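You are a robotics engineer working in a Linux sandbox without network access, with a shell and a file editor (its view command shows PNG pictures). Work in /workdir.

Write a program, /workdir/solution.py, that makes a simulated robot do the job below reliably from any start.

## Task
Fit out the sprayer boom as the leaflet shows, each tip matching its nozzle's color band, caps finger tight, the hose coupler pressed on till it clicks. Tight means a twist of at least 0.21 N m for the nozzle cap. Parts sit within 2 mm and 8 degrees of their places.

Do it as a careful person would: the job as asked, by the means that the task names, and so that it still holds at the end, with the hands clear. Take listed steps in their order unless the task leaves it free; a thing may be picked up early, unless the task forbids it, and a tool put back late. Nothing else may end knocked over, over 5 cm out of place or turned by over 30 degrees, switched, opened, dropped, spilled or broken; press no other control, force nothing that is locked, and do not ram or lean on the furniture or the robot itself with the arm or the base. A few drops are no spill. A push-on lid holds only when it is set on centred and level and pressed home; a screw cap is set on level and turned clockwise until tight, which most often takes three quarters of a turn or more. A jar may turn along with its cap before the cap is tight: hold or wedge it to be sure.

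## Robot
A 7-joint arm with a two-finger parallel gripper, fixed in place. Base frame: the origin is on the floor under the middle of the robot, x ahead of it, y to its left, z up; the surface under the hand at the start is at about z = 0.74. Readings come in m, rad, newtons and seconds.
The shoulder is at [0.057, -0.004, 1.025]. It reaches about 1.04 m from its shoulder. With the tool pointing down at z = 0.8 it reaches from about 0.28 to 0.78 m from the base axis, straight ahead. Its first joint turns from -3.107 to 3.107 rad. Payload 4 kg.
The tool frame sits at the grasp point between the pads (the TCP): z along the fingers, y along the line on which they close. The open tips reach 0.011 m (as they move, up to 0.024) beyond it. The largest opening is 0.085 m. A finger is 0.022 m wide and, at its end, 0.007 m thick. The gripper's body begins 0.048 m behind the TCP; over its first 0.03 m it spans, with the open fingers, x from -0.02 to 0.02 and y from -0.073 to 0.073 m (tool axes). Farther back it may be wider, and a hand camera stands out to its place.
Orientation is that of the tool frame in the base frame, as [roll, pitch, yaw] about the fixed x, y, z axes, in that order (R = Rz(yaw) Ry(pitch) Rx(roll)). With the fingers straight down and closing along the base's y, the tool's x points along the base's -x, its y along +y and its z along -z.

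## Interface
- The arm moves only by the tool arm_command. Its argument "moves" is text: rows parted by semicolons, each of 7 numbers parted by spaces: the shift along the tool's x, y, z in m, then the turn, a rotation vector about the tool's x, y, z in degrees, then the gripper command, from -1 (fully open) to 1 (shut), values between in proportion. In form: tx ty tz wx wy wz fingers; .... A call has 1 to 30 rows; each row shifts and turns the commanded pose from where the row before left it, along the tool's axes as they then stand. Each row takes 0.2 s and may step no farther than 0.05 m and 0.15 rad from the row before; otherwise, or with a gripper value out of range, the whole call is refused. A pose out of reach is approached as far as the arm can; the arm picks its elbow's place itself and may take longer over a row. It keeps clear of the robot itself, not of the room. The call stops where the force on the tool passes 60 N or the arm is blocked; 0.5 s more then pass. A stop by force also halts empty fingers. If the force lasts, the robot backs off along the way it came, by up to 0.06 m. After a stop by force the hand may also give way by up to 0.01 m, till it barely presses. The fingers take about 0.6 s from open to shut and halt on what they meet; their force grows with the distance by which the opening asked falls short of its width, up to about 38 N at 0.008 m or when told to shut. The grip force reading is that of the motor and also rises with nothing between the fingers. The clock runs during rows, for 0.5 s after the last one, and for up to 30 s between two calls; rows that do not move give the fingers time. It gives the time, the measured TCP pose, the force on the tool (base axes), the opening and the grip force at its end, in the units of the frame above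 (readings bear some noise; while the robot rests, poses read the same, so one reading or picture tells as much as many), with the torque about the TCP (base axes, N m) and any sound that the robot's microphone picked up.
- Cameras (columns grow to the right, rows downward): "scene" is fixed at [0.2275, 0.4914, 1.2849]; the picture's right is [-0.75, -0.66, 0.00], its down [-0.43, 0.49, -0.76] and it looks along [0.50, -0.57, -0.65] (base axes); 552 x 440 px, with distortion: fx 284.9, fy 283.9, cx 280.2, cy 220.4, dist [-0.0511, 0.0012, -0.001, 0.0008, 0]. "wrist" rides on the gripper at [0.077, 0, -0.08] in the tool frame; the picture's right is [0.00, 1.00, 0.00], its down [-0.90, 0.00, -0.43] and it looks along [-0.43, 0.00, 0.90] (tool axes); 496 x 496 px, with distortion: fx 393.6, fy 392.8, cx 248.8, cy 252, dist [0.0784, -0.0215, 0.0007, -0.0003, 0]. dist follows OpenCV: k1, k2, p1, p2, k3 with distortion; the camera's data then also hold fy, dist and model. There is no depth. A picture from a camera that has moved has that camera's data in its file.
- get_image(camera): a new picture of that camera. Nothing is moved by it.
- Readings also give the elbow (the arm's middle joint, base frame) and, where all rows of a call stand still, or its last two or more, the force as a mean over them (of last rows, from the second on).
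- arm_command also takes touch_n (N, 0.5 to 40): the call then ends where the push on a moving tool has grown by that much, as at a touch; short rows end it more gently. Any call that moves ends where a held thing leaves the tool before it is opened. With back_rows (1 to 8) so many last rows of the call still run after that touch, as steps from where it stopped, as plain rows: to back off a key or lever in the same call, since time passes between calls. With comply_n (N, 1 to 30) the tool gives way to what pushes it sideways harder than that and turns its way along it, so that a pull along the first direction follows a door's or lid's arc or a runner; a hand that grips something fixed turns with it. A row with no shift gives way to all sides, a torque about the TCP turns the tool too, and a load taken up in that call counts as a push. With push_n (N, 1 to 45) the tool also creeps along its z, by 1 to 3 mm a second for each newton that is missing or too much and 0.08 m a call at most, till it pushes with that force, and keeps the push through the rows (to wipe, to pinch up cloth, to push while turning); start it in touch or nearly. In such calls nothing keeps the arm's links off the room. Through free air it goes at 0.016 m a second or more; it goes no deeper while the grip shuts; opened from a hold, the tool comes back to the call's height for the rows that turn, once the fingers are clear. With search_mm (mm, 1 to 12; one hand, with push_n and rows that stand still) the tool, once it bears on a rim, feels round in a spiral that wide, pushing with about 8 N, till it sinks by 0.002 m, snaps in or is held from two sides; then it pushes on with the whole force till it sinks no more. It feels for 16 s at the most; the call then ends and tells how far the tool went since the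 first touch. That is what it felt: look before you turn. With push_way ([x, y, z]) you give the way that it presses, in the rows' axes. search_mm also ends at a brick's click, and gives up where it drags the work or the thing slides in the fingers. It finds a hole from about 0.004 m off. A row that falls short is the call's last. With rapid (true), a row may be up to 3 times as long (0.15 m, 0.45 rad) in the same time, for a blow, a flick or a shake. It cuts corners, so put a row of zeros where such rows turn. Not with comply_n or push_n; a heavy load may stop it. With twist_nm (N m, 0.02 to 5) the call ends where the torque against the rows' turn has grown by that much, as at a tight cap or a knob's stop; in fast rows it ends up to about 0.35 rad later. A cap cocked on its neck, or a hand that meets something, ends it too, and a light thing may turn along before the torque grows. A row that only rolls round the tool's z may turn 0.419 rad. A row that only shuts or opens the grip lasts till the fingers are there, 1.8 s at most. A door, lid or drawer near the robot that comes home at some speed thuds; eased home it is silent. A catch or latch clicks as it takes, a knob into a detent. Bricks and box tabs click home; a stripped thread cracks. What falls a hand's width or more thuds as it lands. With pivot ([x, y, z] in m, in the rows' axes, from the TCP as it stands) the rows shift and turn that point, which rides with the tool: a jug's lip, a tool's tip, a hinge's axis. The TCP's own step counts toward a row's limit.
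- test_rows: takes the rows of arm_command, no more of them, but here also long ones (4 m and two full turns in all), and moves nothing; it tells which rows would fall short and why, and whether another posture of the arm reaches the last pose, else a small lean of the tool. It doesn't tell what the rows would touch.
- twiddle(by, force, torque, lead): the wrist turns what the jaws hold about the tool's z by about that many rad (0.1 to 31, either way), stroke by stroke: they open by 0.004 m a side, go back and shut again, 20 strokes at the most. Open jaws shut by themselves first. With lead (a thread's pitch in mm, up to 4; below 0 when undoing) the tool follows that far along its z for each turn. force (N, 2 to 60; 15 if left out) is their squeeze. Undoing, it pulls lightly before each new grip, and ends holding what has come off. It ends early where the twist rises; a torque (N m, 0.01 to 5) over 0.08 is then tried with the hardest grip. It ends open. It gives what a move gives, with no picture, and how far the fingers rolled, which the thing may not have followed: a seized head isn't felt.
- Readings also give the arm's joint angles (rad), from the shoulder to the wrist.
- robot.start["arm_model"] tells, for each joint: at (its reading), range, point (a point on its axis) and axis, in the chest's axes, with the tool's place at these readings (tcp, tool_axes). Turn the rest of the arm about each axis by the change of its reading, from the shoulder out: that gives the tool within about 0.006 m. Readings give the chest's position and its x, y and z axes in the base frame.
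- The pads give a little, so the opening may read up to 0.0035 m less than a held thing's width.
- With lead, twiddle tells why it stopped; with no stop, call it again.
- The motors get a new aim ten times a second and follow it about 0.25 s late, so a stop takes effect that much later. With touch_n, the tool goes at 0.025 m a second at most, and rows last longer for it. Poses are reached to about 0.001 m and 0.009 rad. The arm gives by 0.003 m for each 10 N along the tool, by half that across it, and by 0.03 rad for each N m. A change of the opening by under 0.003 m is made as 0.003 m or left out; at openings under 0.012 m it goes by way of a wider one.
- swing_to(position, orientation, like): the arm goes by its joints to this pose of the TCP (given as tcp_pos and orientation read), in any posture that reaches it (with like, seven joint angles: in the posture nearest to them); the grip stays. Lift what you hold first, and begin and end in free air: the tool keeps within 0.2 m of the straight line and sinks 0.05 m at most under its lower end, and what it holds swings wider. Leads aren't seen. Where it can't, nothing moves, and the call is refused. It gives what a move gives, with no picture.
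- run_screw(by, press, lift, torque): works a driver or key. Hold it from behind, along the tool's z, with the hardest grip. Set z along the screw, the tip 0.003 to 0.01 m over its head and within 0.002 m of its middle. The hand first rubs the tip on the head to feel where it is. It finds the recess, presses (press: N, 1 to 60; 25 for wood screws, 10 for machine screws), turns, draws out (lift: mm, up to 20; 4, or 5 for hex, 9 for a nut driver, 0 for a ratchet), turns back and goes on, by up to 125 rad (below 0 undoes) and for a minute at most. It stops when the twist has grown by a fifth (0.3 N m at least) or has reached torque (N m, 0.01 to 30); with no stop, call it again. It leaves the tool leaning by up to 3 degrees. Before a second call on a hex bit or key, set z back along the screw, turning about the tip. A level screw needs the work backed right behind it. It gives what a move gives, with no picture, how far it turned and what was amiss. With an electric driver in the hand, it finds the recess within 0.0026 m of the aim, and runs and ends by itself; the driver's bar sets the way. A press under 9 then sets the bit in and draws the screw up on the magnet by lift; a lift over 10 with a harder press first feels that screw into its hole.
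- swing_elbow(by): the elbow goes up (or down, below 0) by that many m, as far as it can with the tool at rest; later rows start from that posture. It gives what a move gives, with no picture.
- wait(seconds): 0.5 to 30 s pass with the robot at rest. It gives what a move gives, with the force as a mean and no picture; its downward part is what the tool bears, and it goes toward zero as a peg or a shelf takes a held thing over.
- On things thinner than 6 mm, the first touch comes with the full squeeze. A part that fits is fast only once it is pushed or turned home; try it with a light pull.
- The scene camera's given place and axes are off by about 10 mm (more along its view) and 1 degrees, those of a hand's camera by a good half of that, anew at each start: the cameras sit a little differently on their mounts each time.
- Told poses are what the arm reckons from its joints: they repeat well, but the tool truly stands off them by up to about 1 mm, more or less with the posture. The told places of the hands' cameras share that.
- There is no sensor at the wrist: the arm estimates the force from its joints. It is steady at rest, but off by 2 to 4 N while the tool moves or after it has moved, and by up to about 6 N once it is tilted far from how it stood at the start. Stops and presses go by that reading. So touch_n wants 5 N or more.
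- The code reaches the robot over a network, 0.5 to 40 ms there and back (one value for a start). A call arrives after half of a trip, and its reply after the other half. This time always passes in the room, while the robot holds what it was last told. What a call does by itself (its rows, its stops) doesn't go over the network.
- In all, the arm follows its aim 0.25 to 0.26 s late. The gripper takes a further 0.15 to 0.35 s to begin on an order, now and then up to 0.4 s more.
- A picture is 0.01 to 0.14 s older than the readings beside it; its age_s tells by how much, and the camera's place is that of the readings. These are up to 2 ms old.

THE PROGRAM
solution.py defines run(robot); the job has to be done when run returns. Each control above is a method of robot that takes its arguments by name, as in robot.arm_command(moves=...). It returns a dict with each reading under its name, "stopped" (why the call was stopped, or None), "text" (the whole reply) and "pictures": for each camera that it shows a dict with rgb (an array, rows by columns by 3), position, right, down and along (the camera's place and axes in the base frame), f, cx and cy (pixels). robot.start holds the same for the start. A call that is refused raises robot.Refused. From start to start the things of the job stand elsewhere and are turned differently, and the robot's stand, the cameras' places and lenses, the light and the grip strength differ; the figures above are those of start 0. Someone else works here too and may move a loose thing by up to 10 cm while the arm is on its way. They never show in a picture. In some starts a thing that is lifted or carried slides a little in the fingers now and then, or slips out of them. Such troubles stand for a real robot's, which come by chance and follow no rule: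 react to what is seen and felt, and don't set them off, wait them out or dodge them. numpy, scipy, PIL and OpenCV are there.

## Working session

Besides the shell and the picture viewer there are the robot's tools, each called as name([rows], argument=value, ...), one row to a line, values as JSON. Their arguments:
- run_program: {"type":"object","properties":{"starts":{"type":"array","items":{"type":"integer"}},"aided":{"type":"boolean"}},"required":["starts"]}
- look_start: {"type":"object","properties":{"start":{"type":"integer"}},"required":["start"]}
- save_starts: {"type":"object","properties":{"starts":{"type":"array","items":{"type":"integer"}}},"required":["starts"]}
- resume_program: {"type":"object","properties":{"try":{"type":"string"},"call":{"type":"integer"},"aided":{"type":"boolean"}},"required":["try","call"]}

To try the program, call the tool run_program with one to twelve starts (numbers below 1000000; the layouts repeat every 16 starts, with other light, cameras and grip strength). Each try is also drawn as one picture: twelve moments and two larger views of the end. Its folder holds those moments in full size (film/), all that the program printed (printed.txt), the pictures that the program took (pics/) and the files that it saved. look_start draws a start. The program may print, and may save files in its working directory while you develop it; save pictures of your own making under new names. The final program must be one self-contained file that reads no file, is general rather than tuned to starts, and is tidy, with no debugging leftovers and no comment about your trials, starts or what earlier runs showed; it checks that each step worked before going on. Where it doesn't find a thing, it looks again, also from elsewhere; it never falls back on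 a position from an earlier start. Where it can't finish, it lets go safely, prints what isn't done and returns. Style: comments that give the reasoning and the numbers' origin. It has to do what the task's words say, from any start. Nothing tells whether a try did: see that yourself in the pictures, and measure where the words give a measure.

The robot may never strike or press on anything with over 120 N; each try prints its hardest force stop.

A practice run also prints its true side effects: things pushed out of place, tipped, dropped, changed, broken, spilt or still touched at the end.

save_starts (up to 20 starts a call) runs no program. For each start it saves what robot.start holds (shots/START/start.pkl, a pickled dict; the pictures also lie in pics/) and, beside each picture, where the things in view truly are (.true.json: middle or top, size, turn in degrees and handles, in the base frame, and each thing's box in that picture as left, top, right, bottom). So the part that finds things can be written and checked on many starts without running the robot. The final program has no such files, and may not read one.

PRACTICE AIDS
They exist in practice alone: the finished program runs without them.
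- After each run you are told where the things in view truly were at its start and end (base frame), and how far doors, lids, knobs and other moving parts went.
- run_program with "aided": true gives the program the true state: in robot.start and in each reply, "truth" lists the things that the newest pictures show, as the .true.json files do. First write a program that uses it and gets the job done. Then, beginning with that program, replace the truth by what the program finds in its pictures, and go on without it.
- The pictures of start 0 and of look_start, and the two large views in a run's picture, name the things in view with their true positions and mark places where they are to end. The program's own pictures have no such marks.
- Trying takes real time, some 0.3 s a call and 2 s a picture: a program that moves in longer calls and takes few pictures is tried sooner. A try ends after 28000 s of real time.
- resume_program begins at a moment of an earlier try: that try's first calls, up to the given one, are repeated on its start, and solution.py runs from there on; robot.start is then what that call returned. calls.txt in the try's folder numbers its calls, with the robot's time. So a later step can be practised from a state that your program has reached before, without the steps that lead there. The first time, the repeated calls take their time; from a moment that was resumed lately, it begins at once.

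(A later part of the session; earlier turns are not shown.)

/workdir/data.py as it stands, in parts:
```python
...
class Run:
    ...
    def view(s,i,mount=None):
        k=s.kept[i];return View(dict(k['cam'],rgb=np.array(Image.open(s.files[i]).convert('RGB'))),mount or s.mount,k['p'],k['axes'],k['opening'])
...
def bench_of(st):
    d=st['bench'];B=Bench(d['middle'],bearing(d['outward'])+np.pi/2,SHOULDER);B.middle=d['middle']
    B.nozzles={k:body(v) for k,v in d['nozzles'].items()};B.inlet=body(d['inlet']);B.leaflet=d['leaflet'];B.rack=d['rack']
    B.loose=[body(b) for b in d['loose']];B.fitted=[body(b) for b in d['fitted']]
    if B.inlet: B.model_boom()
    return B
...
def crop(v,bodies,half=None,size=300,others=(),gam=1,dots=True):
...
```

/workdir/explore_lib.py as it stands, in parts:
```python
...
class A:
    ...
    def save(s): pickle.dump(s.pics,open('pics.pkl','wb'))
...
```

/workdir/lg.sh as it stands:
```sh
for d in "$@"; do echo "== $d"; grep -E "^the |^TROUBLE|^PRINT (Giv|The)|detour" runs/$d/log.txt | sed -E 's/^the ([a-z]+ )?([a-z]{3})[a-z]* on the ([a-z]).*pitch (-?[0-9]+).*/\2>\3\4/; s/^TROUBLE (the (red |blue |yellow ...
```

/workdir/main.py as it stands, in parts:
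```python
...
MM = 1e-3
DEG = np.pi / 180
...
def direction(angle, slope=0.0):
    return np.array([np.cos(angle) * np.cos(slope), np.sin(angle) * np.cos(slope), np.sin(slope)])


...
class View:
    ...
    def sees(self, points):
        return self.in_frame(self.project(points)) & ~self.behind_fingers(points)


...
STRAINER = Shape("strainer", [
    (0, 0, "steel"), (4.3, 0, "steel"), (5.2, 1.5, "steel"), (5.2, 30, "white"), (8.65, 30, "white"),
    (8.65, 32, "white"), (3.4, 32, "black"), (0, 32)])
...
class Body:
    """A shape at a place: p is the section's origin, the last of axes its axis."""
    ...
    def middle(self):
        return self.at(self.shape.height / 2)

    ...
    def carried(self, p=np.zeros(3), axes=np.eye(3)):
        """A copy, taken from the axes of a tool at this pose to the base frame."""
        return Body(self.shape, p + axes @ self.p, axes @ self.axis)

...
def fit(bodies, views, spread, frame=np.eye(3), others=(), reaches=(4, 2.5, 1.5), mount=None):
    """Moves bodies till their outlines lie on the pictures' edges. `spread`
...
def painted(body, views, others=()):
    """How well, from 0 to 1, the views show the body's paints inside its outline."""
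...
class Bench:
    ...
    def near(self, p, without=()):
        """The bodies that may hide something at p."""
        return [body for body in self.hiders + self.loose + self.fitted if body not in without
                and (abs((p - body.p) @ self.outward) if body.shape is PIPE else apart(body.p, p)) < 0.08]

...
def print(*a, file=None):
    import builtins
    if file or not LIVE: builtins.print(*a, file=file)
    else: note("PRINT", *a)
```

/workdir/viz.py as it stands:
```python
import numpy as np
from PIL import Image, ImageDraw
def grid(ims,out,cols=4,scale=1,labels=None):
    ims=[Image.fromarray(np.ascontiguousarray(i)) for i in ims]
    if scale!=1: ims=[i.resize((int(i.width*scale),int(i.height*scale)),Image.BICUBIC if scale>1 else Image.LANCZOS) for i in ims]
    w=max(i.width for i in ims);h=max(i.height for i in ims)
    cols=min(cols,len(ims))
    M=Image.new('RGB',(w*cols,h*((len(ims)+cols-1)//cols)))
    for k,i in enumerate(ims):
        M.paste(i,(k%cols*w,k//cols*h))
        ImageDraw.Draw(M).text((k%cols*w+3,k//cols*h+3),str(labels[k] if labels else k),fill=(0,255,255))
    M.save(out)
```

```bash
cd /workdir && sh lg.sh $(ls runs | grep ^060); grep -nE "relocate|TROUBLE|^the |find strainer" runs/060_start698/log.txt | cut -c1-200 | head -60; cat t24.py; cat data.py
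```

```text
== 060_start690
str>r-5 was>r-5 str>b0 !moved str>b0 str>y47 was>b0 was>y0 DONE 

== 060_start693
str>r-5 was>r-5 str>b0 str>y0 was>b0 was>y0 DONE 

== 060_start694
str>r-5 was>r-5 str>b0 str>y-10 was>b0 was>y0 DONE 

== 060_start695
str>r-10 was>r-10 str>b-5 str>y-20 was>b0 was>y0 DONE 

== 060_start696
str>r-10 was>r-10 str>b0 str>y-10 was>b0 was>y0 DONE 

== 060_start697
str>r0 was>r0 str>b0 str>y0 was>b0 was>y0 DONE 

== 060_start698
str>r0 was>r0 str>b0 str>y10 !moved 3x!UNSEEN PRINT Giving up, since UNSEEN.  

== 060_start700
str>r-5 was>r-5 str>b0 str>y-5 was>b0 was>y0 DONE 

== 060_start701
str>r-5 was>r-5 str>b-10 str>y-15 was>b0 was>y0 !nudged !notin 3x!UNSEEN PRINT Giving up, since UNSEEN.  

== 060_start702
str>r-5 was>r-5 str>b0 str>y0 was>b0 was>y0 DONE 

== 060_start703
str>r-10 was>r-10 str>b0 str>y0 was>b0 was>y0 DONE 

== 060_start704
str>r0 was>r0 str>b0 str>y0 was>b0 was>y0 !noseat was>y0 !nudged !notin 2xdet was>y0 DONE 

17:find strainer [0.6724 0.4105 0.7724] 0.709 [0. 0. 1.]
18:find strainer [0.3753 0.1947 0.7724] 0.924 [0. 0. 1.]
19:find strainer [0.3543 0.2548 0.7724] 0.901 [0. 0. 1.]
20:find strainer [0.7442 0.0655 0.7464] 0.000 None
21:find strainer [0.7892 0.0804 0.7724] 0.000 None
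22:find strainer [ 0.2851 -0.0182  0.7804] 0.000 None
23:find strainer [0.8101 0.0474 0.7644] 0.000 None
24:find strainer [0.6992 0.0865 0.7724] 0.000 None
25:find strainer [0.7052 0.0715 0.7464] 0.000 None
26:find strainer [0.7682 0.0834 0.7464] 0.000 None
27:find strainer [ 0.309  -0.1982  0.7464] 0.000 None
28:find strainer [ 0.309  -0.1802  0.7464] 0.000 None
29:find strainer [0.6724 0.4105 0.7724] 0.709 [0. 0. 1.]
30:find strainer [0.7442 0.0655 0.7464] 0.000 None
31:find strainer [0.7982 0.0894 0.7554] 0.000 None
32:find strainer [0.7892 0.0804 0.7724] 0.000 None
33:find strainer [ 0.5821 -0.0754  0.7804] 0.168 [0. 0. 1.]
34:find strainer [0.2852 0.1258 0.7804] 0.000 None
35:find strainer [0.8011 0.0414 0.7724] 0.000 None
36:find strainer [0.7896 0.6564 0.7724] 0.000 None
37:find strainer [0.3362 0.0808 0.7804] 0.000 None
38:find strainer [0.2103 0.1979 0.7804] 0.000 None
39:find strainer [0.7986 0.6654 0.7554] 0.000 None
40:find strainer [0.2582 0.1228 0.7554] 0.000 None
41:the strainer on the red nozzle cost 0.000 pitch 0 off 0.000 [0.3738 0.194  0.7404] 0.000 0.000 lift 0.000 slope 90
42:  relocate 21 strainer 0.887 [-0.1305  0.3053  0.    ]
46:  relocate 22 red nozzle 0.780 [-0.2738  0.0827  0.    ]
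50:the washer on the red nozzle cost 0.310 pitch 0 off 0.000 [0.4759 0.2507 0.7674] 0.044 0.267 lift 0.800 slope 90
51:  relocate 24 washer 0.873 [-0.051   0.0728  0.    ]
55:  relocate 25 red nozzle 0.797 [-0.2505  0.2143  0.    ]
60:the strainer on the blue nozzle cost 0.000 pitch 0 off 0.000 [0.3523 0.2537 0.7404] 0.000 0.000 lift 0.000 slope 90
61:  relocate 29 strainer 0.901 [-0.3121 -0.1623  0.    ]
65:  relocate 30 blue nozzle 0.840 [-0.23    0.1182  0.    ]
69:the strainer on the yellow nozzle cost 1.990 pitch 10 off 0.000 [0.6721 0.4121 0.7404] 1.024 0.299 lift 0.897 slope 90
70:  relocate 32 strainer 0.000 [0. 0. 0.]
71:TROUBLE the strainer is not where it was seen
73:find strainer [0.7791 0.4831 0.7804] 0.296 [ 0.9542 -0.2532  0.1594]
74:find strainer [0.7311 0.4831 0.7464] 0.429 [0.0039 0.9962 0.0866]
75:find strainer [0.8001 0.4861 0.7644] 0.455 [-0.0441  0.9986  0.0274]
76:find strainer [0.8211 0.4861 0.7464] 0.520 [ 0. -0. -1.]
77:find strainer [0.5901 0.4471 0.7464] 0.546 [ 0.9068 -0.3932  0.1521]
78:find strainer [0.5721 0.4531 0.7464] 0.211 [-0.9019  0.3947  0.1756]
79:find strainer [0.6171 0.3781 0.7554] 0.056 [0.387  0.9123 0.1337]
80:find strainer [0.6291 0.2521 0.7464] 0.000 None
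81:find strainer [0.5661 0.3751 0.7464] 0.000 None
82:find strainer [0.6321 0.2761 0.7464] 0.057 [ 0.9747 -0.2216  0.0294]
83:find strainer [0.5481 0.3451 0.7724] 0.000 None
84:find strainer [0.6021 0.4231 0.7804] 0.000 None
85:find strainer [0.5931 0.4471 0.7464] 0.263 [ 0. -0. -1.]
86:find strainer [0.7791 0.4831 0.7804] 0.300 [-0.7721  0.6084  0.1837]
87:find strainer [0.7641 0.4831 0.7644] 0.337 [-0.125   0.9787  0.1631]
88:find strainer [0.7551 0.4831 0.7554] 0.306 [-0.0518  0.9915  0.1191]
89:find strainer [0.7311 0.4831 0.7464] 0.421 [ 0.9757 -0.0179  0.2185]
90:find strainer [0.8211 0.4861 0.7464] 0.520 [ 0. -0. -1.]
91:find strainer [0.7461 0.4831 0.7464] 0.306 [-0.0518  0.9915  0.1191]
92:find strainer [0.8001 0.4831 0.7644] 0.409 [0.9512 0.0089 0.3084]
93:find strainer [0.6111 0.3781 0.7464] 0.105 [-0.7642 -0.6287  0.1441]
94:find strainer [0.5721 0.4531 0.7464] 0.545 [ 0.9164 -0.3721  0.1474]
95:find strainer [0.5661 0.3751 0.7554] 0.239 [0.2199 0.9727 0.0742]
96:find strainer [0.7251 0.5731 0.7464] 0.000 None
from data import *
# crops round a place: t24.py run x y z half idx...
r=Run(sys.argv[1]);p=np.array(list(map(float,sys.argv[2:5])));half=float(sys.argv[5])*MM
ims=[]
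for i in map(int,sys.argv[6:]):
    im=crop(r.view(i),[Body(WASHER,p)],half=half,size=300,dots=False);cv2.putText(im,str(i),(4,14),0,.5,(0,255,255));ims.append(im)
while len(ims)%4: ims.append(ims[0]*0)
Image.fromarray(np.vstack([np.hstack(ims[k:k+4]) for k in range(0,len(ims),4)])).save('v/c.png')
import pickle,glob,os,json,time,sys,types
from main import *
import main
from viz import grid
from PIL import Image
np.set_printoptions(suppress=True,precision=2,linewidth=200)
SH={'nozzle strainer':STRAINER,'sealing washer':WASHER,'nozzle cap':CAP,'hose coupler':COUPLER,**{f'{c} spray tip':TIPS[c] for c in COLOURS}}
NAME={s.name:s for s in [*SH.values(),*NOZZLES.values(),INLET]}
def body(b): return b and Body(NAME[b[0]],b[1],b[2])
SHOULDER=np.array([.057,-.004,1.025])
class Run:
    def __init__(s,name):
        s.dir='runs/'+name;s.kept,s.stash=pickle.load(open(s.dir+'/kept.pkl','rb'))
        s.files=sorted(glob.glob(s.dir+'/pics/*_wrist.png'),key=lambda f:int(os.path.basename(f).split('_')[0]));s.files=s.files[len(s.files)-len(s.kept):] if len(s.files)>len(s.kept) else s.files
        m=(s.stash or s.kept)[-1]['mount'];s.mount=Mount(*m[:2]);s.mount.gains=m[2]
    def view(s,i,mount=None):
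        k=s.kept[i];return View(dict(k['cam'],rgb=np.array(Image.open(s.files[i]).convert('RGB'))),mount or s.mount,k['p'],k['axes'],k['opening'])
    def truth(s,idx): return list({(t['name'],tuple(np.round(t['centre'],2))):t for i in idx for t in s.kept[i]['truth'] or []}.values())
def bench_of(st):
    d=st['bench'];B=Bench(d['middle'],bearing(d['outward'])+np.pi/2,SHOULDER);B.middle=d['middle']
    B.nozzles={k:body(v) for k,v in d['nozzles'].items()};B.inlet=body(d['inlet']);B.leaflet=d['leaflet'];B.rack=d['rack']
    B.loose=[body(b) for b in d['loose']];B.fitted=[body(b) for b in d['fitted']]
    if B.inlet: B.model_boom()
    return B
def fake_arm():
    return Arm(types.SimpleNamespace(start=pickle.load(open('shots/0/start.pkl','rb'))))
def crop(v,bodies,half=None,size=300,others=(),gam=1,dots=True):
    b=bodies[0];c3=b.at(b.shape.section[:,1].min()/2+b.shape.section[:,1].max()/2);c=v.project(c3[None])[0]
    half=(half or 30*MM)*v.focal[0]/np.linalg.norm(c3-v.eye);k=size/2/half
    g=np.stack(np.meshgrid(np.arange(size),np.arange(size)),-1)/k+c-half
    im=np.ascontiguousarray((255*(np.clip(v.sample(g,how=cv2.INTER_CUBIC),0,255)/255)**gam).astype(np.uint8))
    for b,col in zip(bodies if dots else [],[(0,255,255),(255,0,255),(0,255,0),(255,255,0)]):
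        P,T,pa=b.outline(v.eye,others);P=b.p+P@b.axes.T
        for u in (v.project(P[v.sees(P)])-c+half)*k: cv2.circle(im,tuple(int(round(x)) for x in u),1 if size>250 else 0,col,-1)
    return im
from builtins import print
```

```bash
cd /workdir && ls runs/060_start698; python - <<'E'
from data import *
r=Run('060_start698')
for i,k in enumerate(r.kept):
    for t in k['truth'] or []:
        if 'strainer' in t['name'] and t['centre'][2]<0.79 and (i>28 or t['centre'][0]>0.5): print(i,t['centre'],t['tilt'],t['yaw'],k['who'][:2])
E
python t24.py 060_start698 0.64 0.43 0.755 80 4 5 32 33 34 35 36 37
```

```text
calls.txt
film
film.png
kept.pkl
log.txt
pics
printed.txt
solution.py
0 [0.671, 0.412, 0.756] 0 72.0 ['look', '<genexpr>']
1 [0.671, 0.412, 0.756] 0 72.0 ['look', '<genexpr>']
2 [0.671, 0.412, 0.756] 0 72.0 ['look', '<genexpr>']
3 [0.671, 0.412, 0.756] 0 72.0 ['look', '<genexpr>']
4 [0.671, 0.412, 0.756] 0 72.0 ['look', '<genexpr>']
5 [0.671, 0.412, 0.756] 0 72.0 ['look', '<genexpr>']
6 [0.671, 0.412, 0.756] 0 72.0 ['look', '<genexpr>']
7 [0.671, 0.412, 0.756] 0 72.0 ['look', '<genexpr>']
8 [0.671, 0.412, 0.756] 0 72.0 ['look', '<genexpr>']
9 [0.671, 0.412, 0.756] 0 72.0 ['look', '<genexpr>']
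10 [0.671, 0.412, 0.756] 0 72.0 ['look', '<genexpr>']
11 [0.671, 0.412, 0.756] 0 72.0 ['look', '<genexpr>']
12 [0.671, 0.412, 0.756] 0 72.0 ['look', '<genexpr>']
13 [0.671, 0.412, 0.756] 0 72.0 ['look', '<genexpr>']
14 [0.671, 0.412, 0.756] 0 72.0 ['look', '<genexpr>']
15 [0.671, 0.412, 0.756] 0 72.0 ['look', '<genexpr>']
16 [0.671, 0.412, 0.756] 0 72.0 ['look', '<genexpr>']
17 [0.671, 0.412, 0.756] 0 72.0 ['look', '<genexpr>']
18 [0.671, 0.412, 0.756] 0 72.0 ['look', '<genexpr>']
19 [0.671, 0.412, 0.756] 0 72.0 ['look', '<genexpr>']
20 [0.671, 0.412, 0.756] 0 72.0 ['look', '<genexpr>']
21 [0.671, 0.412, 0.756] 0 72.0 ['take', 'fetch']
22 [0.671, 0.412, 0.756] 0 72.0 ['set_on', 'do']
23 [0.671, 0.412, 0.756] 0 72.0 ['check_seated', 'do']
24 [0.671, 0.412, 0.756] 0 72.0 ['take', 'fetch']
25 [0.671, 0.412, 0.756] 0 72.0 ['set_on', 'do']
26 [0.671, 0.412, 0.756] 0 72.0 ['let_go', 'do']
27 [0.671, 0.412, 0.756] 0 72.0 ['let_go', 'do']
28 [0.671, 0.412, 0.756] 0 72.0 ['check_seated', 'do']
29 [0.671, 0.412, 0.756] 0 72.0 ['take', 'fetch']
29 [0.352, 0.254, 0.756] 0 -26.0 ['take', 'fetch']
30 [0.671, 0.412, 0.756] 0 72.0 ['set_on', 'do']
31 [0.671, 0.412, 0.756] 0 72.0 ['check_seated', 'do']
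32 [0.604, 0.441, 0.748] 87 68.0 ['take', 'fetch']
33 [0.58, 0.452, 0.747] 83 69.0 ['look', '<genexpr>']
34 [0.58, 0.452, 0.747] 83 69.0 ['look', '<genexpr>']
35 [0.58, 0.452, 0.747] 83 69.0 ['look', '<genexpr>']
36 [0.58, 0.452, 0.747] 83 69.0 ['look', '<genexpr>']
37 [0.58, 0.452, 0.747] 83 69.0 ['look', '<genexpr>']
38 [0.58, 0.452, 0.747] 83 69.0 ['look', '<genexpr>']
39 [0.58, 0.452, 0.747] 83 69.0 ['look', '<genexpr>']
40 [0.58, 0.452, 0.747] 83 69.0 ['look', '<genexpr>']
41 [0.58, 0.452, 0.747] 83 69.0 ['look', '<genexpr>']
42 [0.58, 0.452, 0.747] 83 69.0 ['look', '<genexpr>']
43 [0.58, 0.452, 0.747] 83 69.0 ['look', '<genexpr>']
44 [0.58, 0.452, 0.747] 83 69.0 ['look', '<genexpr>']
45 [0.58, 0.452, 0.747] 83 69.0 ['look', '<genexpr>']
46 [0.58, 0.452, 0.747] 83 69.0 ['look', '<genexpr>']
47 [0.58, 0.452, 0.747] 83 69.0 ['look', '<genexpr>']
48 [0.58, 0.452, 0.747] 83 69.0 ['look', '<genexpr>']
49 [0.58, 0.452, 0.747] 83 69.0 ['look', '<genexpr>']
50 [0.58, 0.452, 0.747] 83 69.0 ['look', '<genexpr>']
51 [0.58, 0.452, 0.747] 83 69.0 ['look', '<genexpr>']
52 [0.58, 0.452, 0.747] 83 69.0 ['look', '<genexpr>']
53 [0.58, 0.452, 0.747] 83 69.0 ['look', '<genexpr>']
54 [0.58, 0.452, 0.747] 83 69.0 ['look', '<genexpr>']
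55 [0.58, 0.452, 0.747] 83 69.0 ['look', '<genexpr>']
56 [0.58, 0.452, 0.747] 83 69.0 ['look', '<genexpr>']
57 [0.58, 0.452, 0.747] 83 69.0 ['look', '<genexpr>']
58 [0.58, 0.452, 0.747] 83 69.0 ['look', '<genexpr>']
59 [0.58, 0.452, 0.747] 83 69.0 ['look', '<genexpr>']
60 [0.58, 0.452, 0.747] 83 69.0 ['look', '<genexpr>']
61 [0.58, 0.452, 0.747] 83 69.0 ['look', '<genexpr>']
62 [0.58, 0.452, 0.747] 83 69.0 ['look', '<genexpr>']
63 [0.58, 0.452, 0.747] 83 69.0 ['look', '<genexpr>']
64 [0.58, 0.452, 0.747] 83 69.0 ['look', '<genexpr>']
65 [0.58, 0.452, 0.747] 83 69.0 ['look', '<genexpr>']
66 [0.58, 0.452, 0.747] 83 69.0 ['look', '<genexpr>']
67 [0.58, 0.452, 0.747] 83 69.0 ['look', '<genexpr>']
68 [0.58, 0.452, 0.747] 83 69.0 ['look', '<genexpr>']
69 [0.58, 0.452, 0.747] 83 69.0 ['look', '<genexpr>']
70 [0.58, 0.452, 0.747] 83 69.0 ['look', '<genexpr>']
71 [0.58, 0.452, 0.747] 83 69.0 ['look', '<genexpr>']
72 [0.58, 0.452, 0.747] 83 69.0 ['look', '<genexpr>']
73 [0.58, 0.452, 0.747] 83 69.0 ['look', '<genexpr>']
74 [0.58, 0.452, 0.747] 83 69.0 ['look', '<genexpr>']
75 [0.58, 0.452, 0.747] 83 69.0 ['look', '<genexpr>']
76 [0.58, 0.452, 0.747] 83 69.0 ['look', '<genexpr>']
77 [0.58, 0.452, 0.747] 83 69.0 ['look', '<genexpr>']
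78 [0.58, 0.452, 0.747] 83 69.0 ['look', '<genexpr>']
79 [0.58, 0.452, 0.747] 83 69.0 ['look', '<genexpr>']
80 [0.58, 0.452, 0.747] 83 69.0 ['look', '<genexpr>']
81 [0.58, 0.452, 0.747] 83 69.0 ['look', '<genexpr>']
82 [0.58, 0.452, 0.747] 83 69.0 ['look', '<genexpr>']
83 [0.58, 0.452, 0.747] 83 69.0 ['look', '<genexpr>']
84 [0.58, 0.452, 0.747] 83 69.0 ['look', '<genexpr>']
85 [0.58, 0.452, 0.747] 83 69.0 ['look', '<genexpr>']
86 [0.58, 0.452, 0.747] 83 69.0 ['look', '<genexpr>']
87 [0.58, 0.452, 0.747] 83 69.0 ['look', '<genexpr>']
88 [0.58, 0.452, 0.747] 83 69.0 ['look', '<genexpr>']
89 [0.58, 0.452, 0.747] 83 69.0 ['look', '<genexpr>']
90 [0.58, 0.452, 0.747] 83 69.0 ['look', '<genexpr>']
91 [0.58, 0.452, 0.747] 83 69.0 ['look', '<genexpr>']
92 [0.58, 0.452, 0.747] 83 69.0 ['look', '<genexpr>']
93 [0.58, 0.452, 0.747] 83 69.0 ['look', '<genexpr>']
94 [0.58, 0.452, 0.747] 83 69.0 ['look', '<genexpr>']
95 [0.58, 0.452, 0.747] 83 69.0 ['look', '<genexpr>']
96 [0.58, 0.452, 0.747] 83 69.0 ['look', '<genexpr>']
97 [0.58, 0.452, 0.747] 83 69.0 ['look', '<genexpr>']
98 [0.58, 0.452, 0.747] 83 69.0 ['look', '<genexpr>']
99 [0.58, 0.452, 0.747] 83 69.0 ['look', '<genexpr>']
100 [0.58, 0.452, 0.747] 83 69.0 ['look', '<genexpr>']
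101 [0.58, 0.452, 0.747] 83 69.0 ['look', '<genexpr>']
102 [0.58, 0.452, 0.747] 83 69.0 ['look', '<genexpr>']
103 [0.58, 0.452, 0.747] 83 69.0 ['look', '<genexpr>']
104 [0.58, 0.452, 0.747] 83 69.0 ['look', '<genexpr>']
105 [0.58, 0.452, 0.747] 83 69.0 ['look', '<genexpr>']
106 [0.58, 0.452, 0.747] 83 69.0 ['look', '<genexpr>']
107 [0.58, 0.452, 0.747] 83 69.0 ['look', '<genexpr>']
108 [0.58, 0.452, 0.747] 83 69.0 ['look', '<genexpr>']
109 [0.58, 0.452, 0.747] 83 69.0 ['look', '<genexpr>']
110 [0.58, 0.452, 0.747] 83 69.0 ['look', '<genexpr>']
111 [0.58, 0.452, 0.747] 83 69.0 ['look', '<genexpr>']
112 [0.58, 0.452, 0.747] 83 69.0 ['look', '<genexpr>']
113 [0.58, 0.452, 0.747] 83 69.0 ['look', '<genexpr>']
114 [0.58, 0.452, 0.747] 83 69.0 ['look', '<genexpr>']
115 [0.58, 0.452, 0.747] 83 69.0 ['look', '<genexpr>']
116 [0.58, 0.452, 0.747] 83 69.0 ['look', '<genexpr>']
117 [0.58, 0.452, 0.747] 83 69.0 ['look', '<genexpr>']
118 [0.58, 0.452, 0.747] 83 69.0 ['look', '<genexpr>']
119 [0.58, 0.452, 0.747] 83 69.0 ['look', '<genexpr>']
120 [0.58, 0.452, 0.747] 83 69.0 ['look', '<genexpr>']
121 [0.58, 0.452, 0.747] 83 69.0 ['look', '<genexpr>']
122 [0.58, 0.452, 0.747] 83 69.0 ['look', '<genexpr>']
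123 [0.58, 0.452, 0.747] 83 69.0 ['look', '<genexpr>']
124 [0.58, 0.452, 0.747] 83 69.0 ['look', '<genexpr>']
125 [0.58, 0.452, 0.747] 83 69.0 ['look', '<genexpr>']
```

View /workdir/v/c.png

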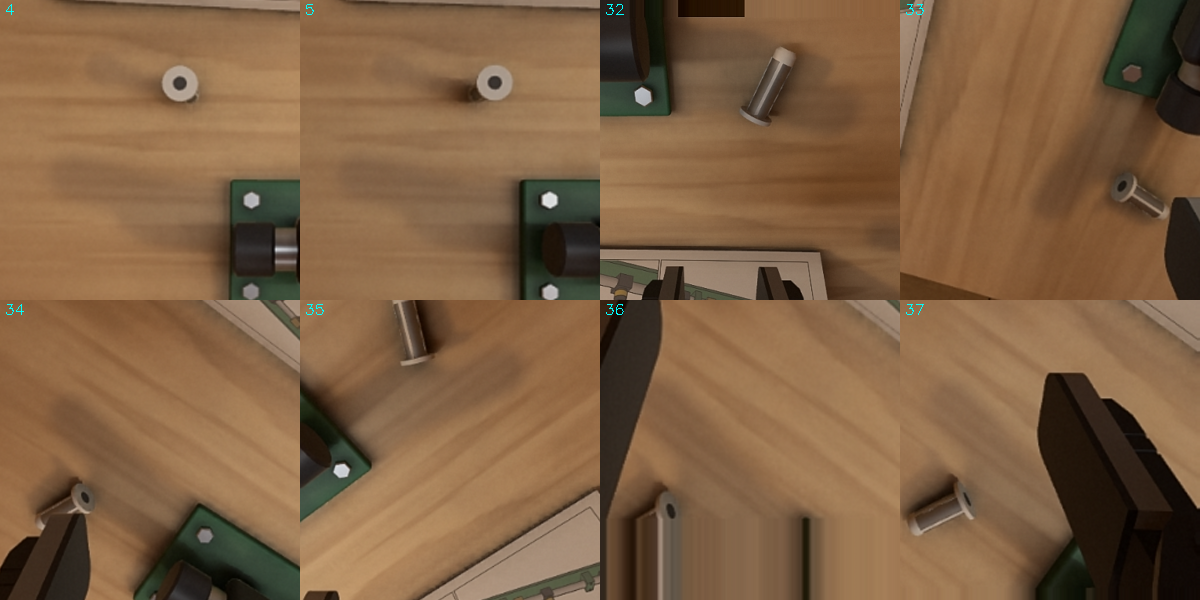

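```bash
cd /workdir && cat src/30_view.py src/37_fit.py; sed -n 1,141p src/35_solids.py
```

```text
# ---------------------------------------------------------------- pictures

class Mount:
    """Place and axes (right, down, along) of a camera on what carries it."""

    def __init__(self, place, axes):
        self.place, self.axes = np.array(place, float), np.array(axes, float)
        self.gains = np.full(3, 1 / 255)

    @classmethod
    def told(cls, picture, p=np.zeros(3), axes=np.eye(3)):
        camera = np.stack([picture["right"], picture["down"], picture["along"]], axis=1)
        return cls(axes.T @ (picture["position"] - p), turn(rotvec(axes.T @ camera)))


class View:
    """A picture with its camera. For the hand's camera p, axes and opening
    are those of the tool when it was taken."""

    def __init__(self, picture, mount, p=np.zeros(3), axes=np.eye(3), opening=None):
        self.rgb = np.asarray(picture["rgb"], np.float32)
        self.focal = np.array([picture["f"], picture.get("fy", picture["f"])])
        self.middle = np.array([picture["cx"], picture["cy"]])
        self.dist = np.array(picture.get("dist", np.zeros(5)), float)
        self.mount, self.p, self.axes, self.opening = mount, p, axes, opening
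        self.likenesses = {}

    @property
    def eye(self):
        return self.p + self.axes @ self.mount.place

    def project(self, points):
        q = (points - self.eye) @ (self.axes @ self.mount.axes)
        depth = np.maximum(q[..., 2], 1e-6)
        x, y = q[..., 0] / depth, q[..., 1] / depth
        k1, k2, p1, p2, k3 = self.dist
        # Beyond the picture's corners the lens polynomial would fold back.
        x, y = np.clip(x, -2, 2), np.clip(y, -2, 2)
        r2 = np.minimum(x * x + y * y, 2.5)
        gain = 1 + r2 * (k1 + r2 * (k2 + r2 * k3))
        bent = np.stack([x * gain + 2 * p1 * x * y + p2 * (r2 + 2 * x * x),
                         y * gain + 2 * p2 * x * y + p1 * (r2 + 2 * y * y)], axis=-1)
        return bent * self.focal + self.middle

    def camera_rays(self, pixels):
        bent = ((pixels - self.middle) / self.focal).reshape(-1, 1, 2)
        xy = cv2.undistortPoints(bent, np.eye(3), self.dist)[:, 0]
        return unit(np.c_[xy, np.ones(len(xy))])

    def sample(self, pixels, image=None, how=cv2.INTER_LINEAR):
        image = self.rgb if image is None else image
        row = pixels.astype(np.float32).reshape(1, -1, 2)
        # OpenCV takes rows of at most 32767 points.
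        values = [cv2.remap(image, row[:, k:k + 30000], None, how, borderMode=cv2.BORDER_REPLICATE)[0]
                  for k in range(0, row.shape[1], 30000)]
        return np.concatenate(values or [[]]).reshape(pixels.shape[:-1] + image.shape[2:])

    def likeness(self, paint):
        """For each pixel, from 0 to 1, how much it looks like a paint. Ratios of
        channels hardly change in shadow; each ramp runs from beyond the value
        of the wood and the other paints to just short of the paint's own."""
        if paint not in self.likenesses:
            r, g, b = np.moveaxis(cv2.GaussianBlur(self.rgb, (0, 0), 0.7) * self.mount.gains + 0.01, -1, 0)
            grey = (r + g + b) / 3
            plain = ramp(np.minimum(np.minimum(r, g), b) / np.maximum(np.maximum(r, g), b), 0.7, 0.88)
            # Gloss adds white, which leaves the hue: 0 for red, 0.15 for the washers, 0.55 for wood.
            hue = (g - b) / np.maximum(r - b, 0.01)
            reddish = ramp((g + 0.02) / r, 0.85, 0.7)
            self.likenesses[paint] = {
                "red": lambda: reddish * ramp(hue, 0.3, 0.1),
                "orange": lambda: reddish * ramp(hue, 0.45, 0.25) * ramp(g / r, 0.28, 0.37),
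                "yellow": lambda: ramp(b / np.minimum(r, g), 0.65, 0.35),
                "brass": lambda: ramp(b / np.minimum(r, g), 0.7, 0.4),
                "blue": lambda: ramp(r / b, 1.0, 0.5) * ramp(g / b, 1.1, 0.9),
                "green": lambda: ramp(np.maximum(r, b) / g, 1.0, 0.7),
                "black": lambda: ramp(np.log(grey), np.log(0.6), np.log(0.04)) * 2,
                "white": lambda: plain * ramp(grey, 0.1, 0.6),
                "grey": lambda: plain * ramp(grey, 0.05, 0.15),
            }[paint]().astype(np.float32)
        return self.likenesses[paint]

    def in_frame(self, pixels, border=4):
        size = np.array(self.rgb.shape[1::-1])
        return np.all((pixels >= border) & (pixels < size - border), axis=-1)

    def behind_fingers(self, points):
        """Whether a finger (pad, backing or knuckle, as boxes) hides the points."""
        hidden = np.zeros(points.shape[:-1], bool)
        if self.opening is None:
            return hidden
        sight = (points - self.p) @ self.axes - self.mount.place + 1e-9
        corner = np.array([0, self.opening / 2, fingertip_reach(self.opening)])
        for box, side in itertools.product(FINGER_BOXES, ([1, 1, 1], [1, -1, 1])):
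            a, b = (((corner + end) * side - self.mount.place) / sight for end in box)
            enter, leave = np.minimum(a, b).max(axis=-1), np.maximum(a, b).min(axis=-1)
            hidden |= (enter < leave) & (enter < 1) & (leave > 0)
        return hidden

    def far_points(self):
        """A point 1 m away for every fourth pixel."""
        pixels = np.mgrid[0:self.rgb.shape[1]:4, 0:self.rgb.shape[0]:4].T
        rays = self.camera_rays(pixels.reshape(-1, 2)) @ (self.axes @ self.mount.axes).T
        return self.eye + rays.reshape(*pixels.shape[:2], 3)

    def finger_mask(self):
        return self.behind_fingers(self.far_points).astype(np.float32)

    def shows(self, pixels, mask=None):
        """Whether pixels lie in the picture and outside a mask over far_points."""
        return self.in_frame(pixels) & (self.sample(pixels / 4, self.finger_mask if mask is None else mask) < 0.3)

    def sees(self, points):
        return self.in_frame(self.project(points)) & ~self.behind_fingers(points)


# Opposite corners in tool axes from the middle of a pad's tip edge, measured
# in the hand's pictures, with 0.5 mm to spare for blur.
FINGER_BOXES = np.array([[[-11.5, -0.5, -40], [11.5, 7.2, 0.3]],
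                         [[-12, 6, -40], [12, 14, -7]],
                         [[-16, 0, -70], [16, 45, -33]]]) * MM


def table_grid(centre, half, step, z, heading=0.0):
    """A level grid of points; its columns run along `heading`."""
    u = np.arange(-half[0], half[0] + step / 2, step)
    v = np.arange(-half[1], half[1] + step / 2, step)
    return (at_height(centre, z) + u[None, :, None] * direction(heading)
            + v[:, None, None] * direction(heading + np.pi / 2))


def spot_plate(views, around, span, step, headings):
    """The boom's green plate within `span` of a place: how much greener it is
    than its surroundings (0 to 1), its middle and its heading."""
    grid = table_grid(around, [span + 0.28] * 2, step, TABLE_Z + PLATE_HEIGHT)
    total, count = np.zeros(grid.shape[:2], np.float32), np.full(grid.shape[:2], 0.01, np.float32)
    for view in views:
        r, g, b = np.moveaxis(np.log(cv2.GaussianBlur(view.rgb, (0, 0), 0.7) + 12), -1, 0)
        seen = view.sees(grid)
        total += seen * view.sample(view.project(grid), ramp(np.minimum(g - r + 0.05, g - b), 0, 0.12))
        count += seen
    offsets = table_grid(np.zeros(3), [int(0.28 / step) * step] * 2, step, 0)
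    best = (0.0, around, 0.0)
    for heading in headings:
        outside = np.maximum(abs(offsets @ direction(heading)) - PLATE_HALF[0],
                             abs(offsets @ direction(heading + np.pi / 2)) - PLATE_HALF[1])
        plate, rim = outside < 0, (outside >= 0) & (outside < 0.035)
        score = cv2.filter2D(total / count, -1, plate / plate.sum() - rim / rim.sum()) * (apart(grid, around) < span)
        cell = np.unravel_index(score.argmax(), score.shape)
        if score[cell] > best[0]:
            best = (score[cell], grid[cell], heading)
    return best


# ----------------------------------------------------------------- fitting

FAINTEST_EDGE = 8         # grey levels a pixel; the grain makes up to about 6


def find_edges(view, points, tangents, reach, paints=None):
    """Searches `reach` pixels to both sides of modelled edge points for the
    real edge. Returns its pixels, the normals and its contrast. Where a point
    has a paint, the likeness to it has to fall along the normal; white and
    steel may be lighter or darker than what lies behind them."""
    pixels = view.project(points)
    along = unit(view.project(points + 0.1 * MM * tangents) - pixels)
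    normals = np.stack([along[:, 1], -along[:, 0]], axis=1)
    steps = np.arange(-reach - 2, reach + 2.1, 0.25)
    lines = pixels[:, None] + steps[:, None] * normals[:, None]
    colours = view.sample(lines, how=cv2.INTER_CUBIC)
    steps = steps[8:-8]
    slope = np.linalg.norm(colours[:, 10:-6] - colours[:, 6:-10], axis=2)
    contrast = slope.copy()
    for paint in set(() if paints is None else paints) - {"white", "steel"}:
        like = view.sample(lines[paints == paint], view.likeness(paint))
        contrast[paints == paint] *= np.clip((like[:, :-16] - like[:, 16:]) / 0.3, 0, 1)
    contrast[:, 1:-1] *= (slope[:, 1:-1] >= slope[:, :-2]) & (slope[:, 1:-1] > slope[:, 2:])
    best = 1 + (np.sqrt(contrast) * np.exp(-0.5 * (steps / reach) ** 2))[:, 1:-1].argmax(axis=1)
    rows = np.arange(len(best))
    before, peak, after = (slope[rows, best + k] for k in (-1, 0, 1))
    between = np.clip(0.5 * (before - after) / np.minimum(before - 2 * peak + after, -1e-6), -1, 1)
    return pixels + (steps[best] + 0.25 * between)[:, None] * normals, normals, contrast[rows, best]


def fit(bodies, views, spread, frame=np.eye(3), others=(), reaches=(4, 2.5, 1.5), mount=None):
    """Moves bodies till their outlines lie on the pictures' edges. `spread`
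    tells how far they may be off: mm along, then degrees about the axes of
    `frame`. With `mount`, the hand's camera is corrected too, by these bodies
    and the pads. Returns the share of outline points that found an edge."""
    spread = np.array(spread) * np.repeat([MM, DEG], 3)
    movers = [(body, body.p, body.axes, body.middle - body.p) for body in bodies]
    scales = np.array([spread] * len(bodies) + [np.repeat([6 * MM, 0.6 * DEG], 3)] * bool(mount))
    told = mount and (mount.place, mount.axes)

    def gaps(change, edges):
        steps = scales.copy()
        steps[scales > 0] *= change
        for (body, p, axes, half), step in zip(movers, steps):
            tilt = turn(frame @ step[3:])
            body.p, body.axes = p + frame @ step[:3] + half - tilt @ half, tilt @ axes
        if mount:
            mount.place, mount.axes = told[0] + steps[-1, :3], turn(steps[-1, 3:]) @ told[1]
        return np.concatenate([
            np.where(contrast > FAINTEST_EDGE, ((view.project(body.p + points @ body.axes.T) - pixels) * normals).sum(axis=1), 9)
            for view, body, points, pixels, normals, contrast in edges])

    def misfit(change, edges, reach):
        # Wrong edges count little (Cauchy's loss); the spread acts as a spring.
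        gap = gaps(change, edges) / (reach / 3)
        return np.concatenate([np.sign(gap) * np.sqrt(np.log1p(gap * gap)), change])

    change = np.zeros((scales > 0).sum())
    for reach in reaches:
        edges = []
        for view in views:
            outlines = [(view, *pad_outline(view.opening), None)] if mount else []
            for body in bodies:
                outline = body.outline(view.eye, others)
                seen = view.sees(body.p + outline[0] @ body.axes.T)
                outlines += [(body, *(values[seen] for values in outline))] * int(seen.any())
            for body, points, tangents, paints in outlines:
                found = find_edges(view, body.p + points @ body.axes.T, tangents @ body.axes.T, reach, paints)
                edges.append((view, body, points, *found))
        if not edges:
            return 0.0
        change = least_squares(misfit, change, args=(edges, reach), x_scale="jac", ftol=1e-4, max_nfev=20).x
    return (abs(gaps(change, edges)) < 1).mean()


def seek(body, views, span, step=1.2 * MM, heights=(0,), frame=np.eye(3), others=()):
    """Shifts a body, up to `span` along the first two axes of `frame` and by one
    of `heights` along the third, to where its paints end best along its
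    outline. Returns that score, from 0 to 1."""
    rows = [np.arange(-int(half / step), int(half / step) + 1) * step for half in np.broadcast_to(span, 2)]
    shifts = np.array(list(itertools.product(*rows, heights))) @ frame.T
    # Ten imagined misses keep a place where little is seen from winning.
    score, count = np.zeros(len(shifts)), np.full(len(shifts), 10.0)
    for view in views:
        points, tangents, paints = (values[::2] for values in body.outline(view.eye, others))
        points = body.p + points @ body.axes.T
        aside = step * unit(np.cross(tangents @ body.axes.T, points - view.eye))
        outward = view.project(points + aside) - view.project(points)
        pixels = view.project(points + shifts[:, None])
        seen = view.shows(pixels)
        for paint in set(paints):
            inner, outer = ((pixels + side * outward)[:, paints == paint] for side in (-1, 1))
            if paint in ("white", "steel"):
                fall = abs(np.log((view.sample(inner) + 10) / (view.sample(outer) + 10))).max(axis=2)
            else:
                fall = view.sample(inner, view.likeness(paint)) - view.sample(outer, view.likeness(paint))
            score += (np.tanh(2.5 * np.maximum(fall, 0)) * seen[:, paints == paint]).sum(axis=1)
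        count += seen.sum(axis=1)
    if score.any():
        body.p = body.p + shifts[(score / count).argmax()]
    return (score / count).max()


def painted(body, views, others=()):
    """How well, from 0 to 1, the views show the body's paints inside its outline."""
    likes = {}
    for view in views:
        across = turn(swing(UP, unit(body.p - view.eye)))
        centre = body.at(body.shape.section[:, 1].min() / 2 + body.shape.height / 2)
        points = centre + table_grid(np.zeros(3), (30 * MM, 30 * MM), 1.5 * MM, 0).reshape(-1, 3) @ across.T
        share, paints = body.hit(view.eye, points)
        if body.shape is STRAINER and body.lying:
            # On edge its collar takes the colour of the wood, while the mesh shows plain grey.
            paints = np.where(paints == "steel", "grey", "")
        met = paints != ""
        points, paints = view.eye + share[met, None] * (points[met] - view.eye), paints[met]
        seen = view.sees(points)
        for other in others:
            seen &= ~other.hides(view.eye, points)
        for paint in set(paints[seen]) - {"steel"}:
            likes.setdefault(paint, []).extend(view.sample(view.project(points[seen & (paints == paint)]), view.likeness(paint)) > 0.3)
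    # Blur and gloss take up to a quarter of a face; tiny faces tell nothing.
    least = max(0.15 * sum(len(like) for like in likes.values()), 25)
    return min([ramp(np.mean(like), 0, 0.75) for like in likes.values() if len(like) > least], default=0.0)


# ------------------------------------------------------------------ shapes

class Shape:
    """A solid of revolution. Its section runs as (radius, height, paint of the
    next face) in mm from the foot outward, up and back in."""

    def __init__(self, name, section):
        self.name = name
        self.section = np.array([corner[:2] for corner in section], float) * MM
        self.paints = np.array([corner[2] for corner in section[:-1]] + [""])
        self.radius, self.height = self.section.max(axis=0)


def tip_shape(colour):
    return Shape(f"{colour} tip", [
        (0, 0, colour), (8.8, 0, colour), (8.8, 2.3, colour), (6, 2.3, colour), (6, 13, colour),
        (4.3, 16.2, colour), (2.15, 16.2, "steel"), (0, 16.2)])


def nozzle_shape(colour):
    return Shape(f"{colour} nozzle", [
        (0, -37.1, colour), (12.65, -37.1, colour), (12.65, -23.45, colour), (12.1, -23.45, "black"),
        (12.1, 0, "black"), (10.3, 0, "black"), (9.5, -1, "black"), (9.5, -8, "black"), (7, -8, "black"),
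        (7, -36, "black"), (0, -36)])


# All sections were measured in close pictures taken from many sides.
COLOURS = ("red", "yellow", "blue")
TIPS = {colour: tip_shape(colour) for colour in COLOURS}
# Between the fingers, lit only from the wood, blue looks black.
SHADED = {TIPS["blue"]: tip_shape("black")}
NOZZLES = {colour: nozzle_shape(colour) for colour in COLOURS}
STRAINER = Shape("strainer", [
    (0, 0, "steel"), (4.3, 0, "steel"), (5.2, 1.5, "steel"), (5.2, 30, "white"), (8.65, 30, "white"),
    (8.65, 32, "white"), (3.4, 32, "black"), (0, 32)])
WASHER = Shape("washer", [
    (3.8, 0, "orange"), (8.6, 0, "orange"), (8.6, 3.8, "orange"), (3.8, 3.8, "orange"), (3.8, 0)])
CAP = Shape("cap", [(0, 0, "black"), (16.8, 0, "black"), (16.8, 16, "black"), (0, 16)])
# Its holes are black on black and show too faintly to place it by, but they tell which way up it is.
HOLLOW_CAP = Shape("cap", [
    (13, 0, "white"), (16.8, 0, "white"), (16.8, 16, "white"), (6.4, 16, "steel"), (6.4, 13, "steel"),
    (13, 13, "steel"), (13, 0)])
COUPLER = Shape("coupler", [
    (0, 20, "green"), (8.5, 20, "green"), (8.5, 2, "green"), (10.5, 0, "green"), (15.7, 0, "green"),
    (15.7, 27, "green"), (10.6, 32.8, "green"), (5.7, 32.8, "brass"), (5.7, 49.8, "brass"), (0, 49.8)])
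INLET = Shape("inlet", [
    (0, -8.5, "black"), (7.9, -8.5, "black"), (7.9, -6.5, "brass"), (7.9, -3.6, "brass"), (6.2, 0, "brass"),
    (4.4, 0, "black"), (0, 0)])


class Body:
    """A shape at a place: p is the section's origin, the last of axes its axis."""

    def __init__(self, shape, p, axis=UP):
        self.shape, self.p = shape, np.array(p, float)
        self.axes = turn(angle_between(UP, axis) * direction(bearing(axis) + np.pi / 2))

    @property
    def axis(self):
        return self.axes[:, 2]

    def at(self, height):
        return self.p + height * self.axis

    @property
    def middle(self):
        return self.at(self.shape.height / 2)

    @property
    def lying(self):
        return abs(self.axis[2]) < np.cos(10 * DEG)

    @property
    def bottom(self):
        return self.p[2] + (self.shape.section @ [-np.hypot(*self.axis[:2]), self.axis[2]]).min()

    def carried(self, p=np.zeros(3), axes=np.eye(3)):
        """A copy, taken from the axes of a tool at this pose to the base frame."""
        return Body(self.shape, p + axes @ self.p, axes @ self.axis)

    def squash(self, way, share):
        """Makes the body narrower along a unit vector."""
        self.axes = self.axes - (1 - share) * np.outer(way, way @ self.axes)

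    def local(self, vectors):
        return vectors @ np.linalg.inv(self.axes).T

    def hit(self, eye, points):
        """Where lines of sight first meet the body, as a share of the way to
        the points (infinite for a miss), and the paint there."""
        origin, rays = self.local(eye - self.p), self.local(points - eye) + 1e-9
        (r, z), (dr, dz) = self.shape.section[:-1].T, np.diff(self.shape.section, axis=0).T
        # A share s along a face's section is met at t0 + s * dt; the radii
        # of ray and face agree at the roots of a quadratic in s.
        t0, dt = (z - origin[2]) / rays[:, 2:], dz / rays[:, 2:]
        x, y = origin[0] + t0 * rays[:, :1], origin[1] + t0 * rays[:, 1:2]
        dx, dy = dt * rays[:, :1], dt * rays[:, 1:2]
        a, b, c = dx * dx + dy * dy - dr * dr, x * dx + y * dy - r * dr, x * x + y * y - r * r
        with np.errstate(invalid="ignore", divide="ignore"):
            s = (np.multiply.outer([-1, 1], np.sqrt(b * b - a * c)) - b) / a
        t = np.where((s >= 0) & (s <= 1), t0 + s * dt, np.inf).min(axis=0)
        first = t.min(axis=1)
        return first, self.shape.paints[np.where(np.isfinite(first), t.argmin(axis=1), -1)]

    def hides(self, eye, points):
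        return (1 - self.hit(eye, points)[0]) * np.linalg.norm(points - eye, axis=1) > 0.7 * MM

    def outline(self, eye, others=()):
        """The visible borders of its paints in body axes: points, tangents and
        the paint that ends there."""
        origin = self.local(eye - self.p)
        section = self.shape.section
        points, tangents = [], []
        for r, z in np.unique(section[section[:, 0] > 0], axis=0):
            angles = np.linspace(0, 2 * np.pi, int(r / MM * 4), endpoint=False)
            ring = np.c_[np.cos(angles), np.sin(angles), 0 * angles]
            points.append(r * ring + z * UP)
            tangents.append(np.cross(UP, ring))
        for (r, z), (dr, dz) in zip(section, np.diff(section, axis=0)):
            # Sight grazes a cone where it is tangent to the cone's circle at the eye's height.
            cosine = (r + (origin[2] - z) * dr / dz) / np.hypot(*origin[:2]) if dz > 0 else 1
            for side in (-1, 1) if abs(cosine) < 1 else ():
                out = direction(bearing(origin) + side * np.arccos(cosine))
                count = int(dz / (1.5 * MM)) + 1
                s = (np.arange(count)[:, None] + 0.5) / count
                points.append((r + s * dr) * out + (z + s * dz) * UP)
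                tangents.append(np.tile(unit(dr * out + dz * UP), (count, 1)))
        points, tangents = np.concatenate(points), np.concatenate(tangents)
        world = self.p + points @ self.axes.T
        aside = 0.15 * MM * unit(np.cross(tangents @ self.axes.T, world - eye))
        inner, outer = (self.hit(eye, world + side * aside)[1] for side in (-1, 1))
        seen = inner != outer
        for body in (self, *others):
            seen &= ~body.hides(eye, world)
        # Between two paints the more telling one is watched.
        rank = {"": 0, "steel": 1, "white": 2, "black": 3}
        flip = np.array([rank.get(a, 4) < rank.get(b, 4) for a, b in zip(inner, outer)])
        tangents[flip] *= -1
        return points[seen], tangents[seen], np.where(flip, outer, inner)[seen]
```

```bash
cd /workdir && grep -E "find strainer \[0.5[6-9].* 0.4[3-6]" runs/060_start698/log.txt | cut -c1-120 | head -30; cat sub.py; ls -la lying.pkl; grep -l lying.pkl t*.py
```

```text
find strainer [0.5901 0.4471 0.7464] 0.546 [ 0.9068 -0.3932  0.1521]
find strainer [0.5721 0.4531 0.7464] 0.211 [-0.9019  0.3947  0.1756]
find strainer [0.5931 0.4471 0.7464] 0.263 [ 0. -0. -1.]
find strainer [0.5721 0.4531 0.7464] 0.545 [ 0.9164 -0.3721  0.1474]
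find strainer [0.5911 0.4451 0.7464] 0.163 [ 0. -0. -1.]
find strainer [0.5911 0.4451 0.7464] 0.250 [-0.7055  0.1208 -0.6983]
find strainer [0.5915 0.4436 0.7464] 0.523 [ 0.921  -0.3767  0.099 ]
find strainer [0.5915 0.4466 0.7464] 0.204 [ 0. -0. -1.]
find strainer [0.5915 0.4466 0.7464] 0.213 [ 0.3457 -0.056  -0.9367]
find strainer [0.5915 0.4466 0.7464] 0.467 [ 0.8673 -0.4688  0.1676]
find strainer [0.5915 0.4466 0.7464] 0.245 [-0.914   0.3867  0.1231]
find strainer [0.5735 0.4526 0.7554] 0.491 [ 0.9677 -0.2256  0.1122]
find strainer [0.5915 0.4466 0.7464] 0.259 [ 0.2263 -0.2817 -0.9324]
find strainer [0.5885 0.4466 0.7554] 0.392 [ 0.8685 -0.4858  0.0988]
find strainer [0.5915 0.4466 0.7464] 0.273 [-0.8096  0.576   0.1128]
find strainer [0.5915 0.4466 0.7464] 0.335 [-0.653   0.1198 -0.7479]
def sub(f,a,b,n=1):
    f='/workdir/src/'+[x for x in __import__('os').listdir('/workdir/src') if x.startswith(f)][0]
    s=open(f).read();assert s.count(a)>=1,(f,a);open(f,'w').write(s.replace(a,b) if n==0 else s.replace(a,b,n))
def between(f,a,b,new):
    f='/workdir/src/'+[x for x in __import__('os').listdir('/workdir/src') if x.startswith(f)][0]
    s=open(f).read();i=s.index(a);j=s.index(b,i) if b else len(s);open(f,'w').write(s[:i]+new+s[j:])
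-rw-r--r-- 1 agent agent 3458 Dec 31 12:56 lying.pkl
t20.py
t21.py
```

```bash
cd /workdir && cat t20.py t21.py; cat > t36.py <<'E'
from data import *
r=Run('060_start698')
B=bench_of(r.kept[33])
vs=[r.view(i) for i in range(33,42)]
ax=direction(np.arctan2(-.38,.92),7*DEG)
b=Body(STRAINER,np.array([.58,.452,.747])-ax*16*MM,ax)
oth=B.near(b.p)
print(fit([b],vs,[3,3,2,8,8,8],others=oth),b.middle*1000,b.axis)
ims=[]
for i,v in enumerate(vs):
    c=b.carried()
    print(33+i,v.sees(b.middle[None]),round(fit([c],[v],[.1,.1,.1,0,0,0],others=oth),2),round(painted(b,[v],oth),2))
    if v.sees(b.middle[None])[0]: ims+=[crop(v,[b],others=oth,dots=False),crop(v,[b],others=oth)]
ims=ims[:8]
while len(ims)%4: ims.append(ims[0]*0)
Image.fromarray(np.vstack([np.hstack(ims[k:k+4]) for k in range(0,len(ims),4)])).save('v/c.png')
print(r.mount.gains*255)
E
python t36.py
```

```text
from data import *
# collects lying strainers: (run, views, fitted body)
def go(name):
    r=Run(name);out=[];seen=[]
    for i in range(23,len(r.kept)):
        if not all(k['who'][0]=='look' for k in r.kept[i-2:i+1]): continue
        for t in r.kept[i]['truth'] or []:
            c=np.array(t['centre'])
            if t['name']=='nozzle strainer' and 70<t['tilt']<100 and .74<c[2]<.78 and not any(np.linalg.norm(c-s)<.004 for s in seen):
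                vs=[r.view(j) for j in range(i-2,i+1)];w=[v for v in vs if v.sees(c[None])[0]]
                if len(w)<2: continue
                seen.append(c);tr=[]
                for y in np.arange(0,360,10)*DEG:
                    ax=direction(y,(90-t['tilt'])*DEG);b=Body(STRAINER,c-.016*ax,ax);tr.append((seek(b,w,1.5*MM,1.5*MM),b))
                b=max(tr,key=lambda e:e[0])[1];B=bench_of(r.kept[i]);q=fit([b],w,[3,3,2,8,8,8],reaches=(3,2,1.5),others=B.near(c))
                out.append((name,i,c,b.p,b.axis,q,painted(b,w,B.near(c)),[crop(v,[b],size=120,dots=False) for v in vs]))
    return out
if __name__=='__main__':
    from multiprocessing import Pool
    names=[n for n in sorted(os.listdir('runs')) if n[:3] in('020','021','022','024','025','026','027','028') and os.path.exists(f'runs/{n}/kept.pkl') and n[:3]>='026']
    A=sum(Pool(2).map(go,names),[]);pickle.dump([a[:-1] for a in A],open('lying.pkl','wb'))
    for a in A: print(a[0],a[1],a[2],round(a[5],2),round(a[6],2))
    rows=[np.hstack(a[-1]) for a in A];rows+=[rows[0]*0]*(-len(rows)%3)
    Image.fromarray(np.vstack([np.hstack(rows[k:k+3]) for k in range(0,len(rows),3)])).save('v/a.png')
from data import *
def go(a):
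    name,i,c,p,ax,_,_=a;r=Run(name);B=bench_of(r.kept[i]);V=[r.view(j) for j in range(i-2,i+1)];b=Body(STRAINER,p,ax);w=[v for v in V if v.sees(c[None])[0]]
    B.loose=[x for x in B.loose if apart(x.middle,c)>.015];pa=[round(float(painted(b,[v],B.near(c))),2) for v in w];t=time.time();del NOTES[:]
    n=len(B.loose);B.find(STRAINER,9,V,table_grid(c+[.03,.03,0],(.16,.16),3*MM,B.table),[90,-90,7])
    return name,i,pa,[(round(np.linalg.norm(x.middle-c)*1e3,1),round(angle_between(x.axis,ax)/DEG)) for x in B.loose[n:]],sorted([float(s.split(']')[1].split()[0]) for s in NOTES])[-3:],round(time.time()-t)
if __name__=='__main__':
    from multiprocessing import Pool
    for o in Pool(2).map(go,pickle.load(open('lying.pkl','rb'))): print(*[str(x).replace('np.float64','') for x in o])
0.8073701842546064 [580.2  451.12 746.62] [ 0.91 -0.4   0.14]
33 [ True] 0.89 0.65
34 [False] 0.95 0.0
35 [ True] 0.93 0.7
36 [False] 0.82 0.0
37 [ True] 0.75 0.74
38 [ True] 0.87 0.77
39 [ True] 0.95 0.4
40 [False] 0.0 0.0
41 [False] 0.0 0.0
[1.13 1.24 1.39]
```

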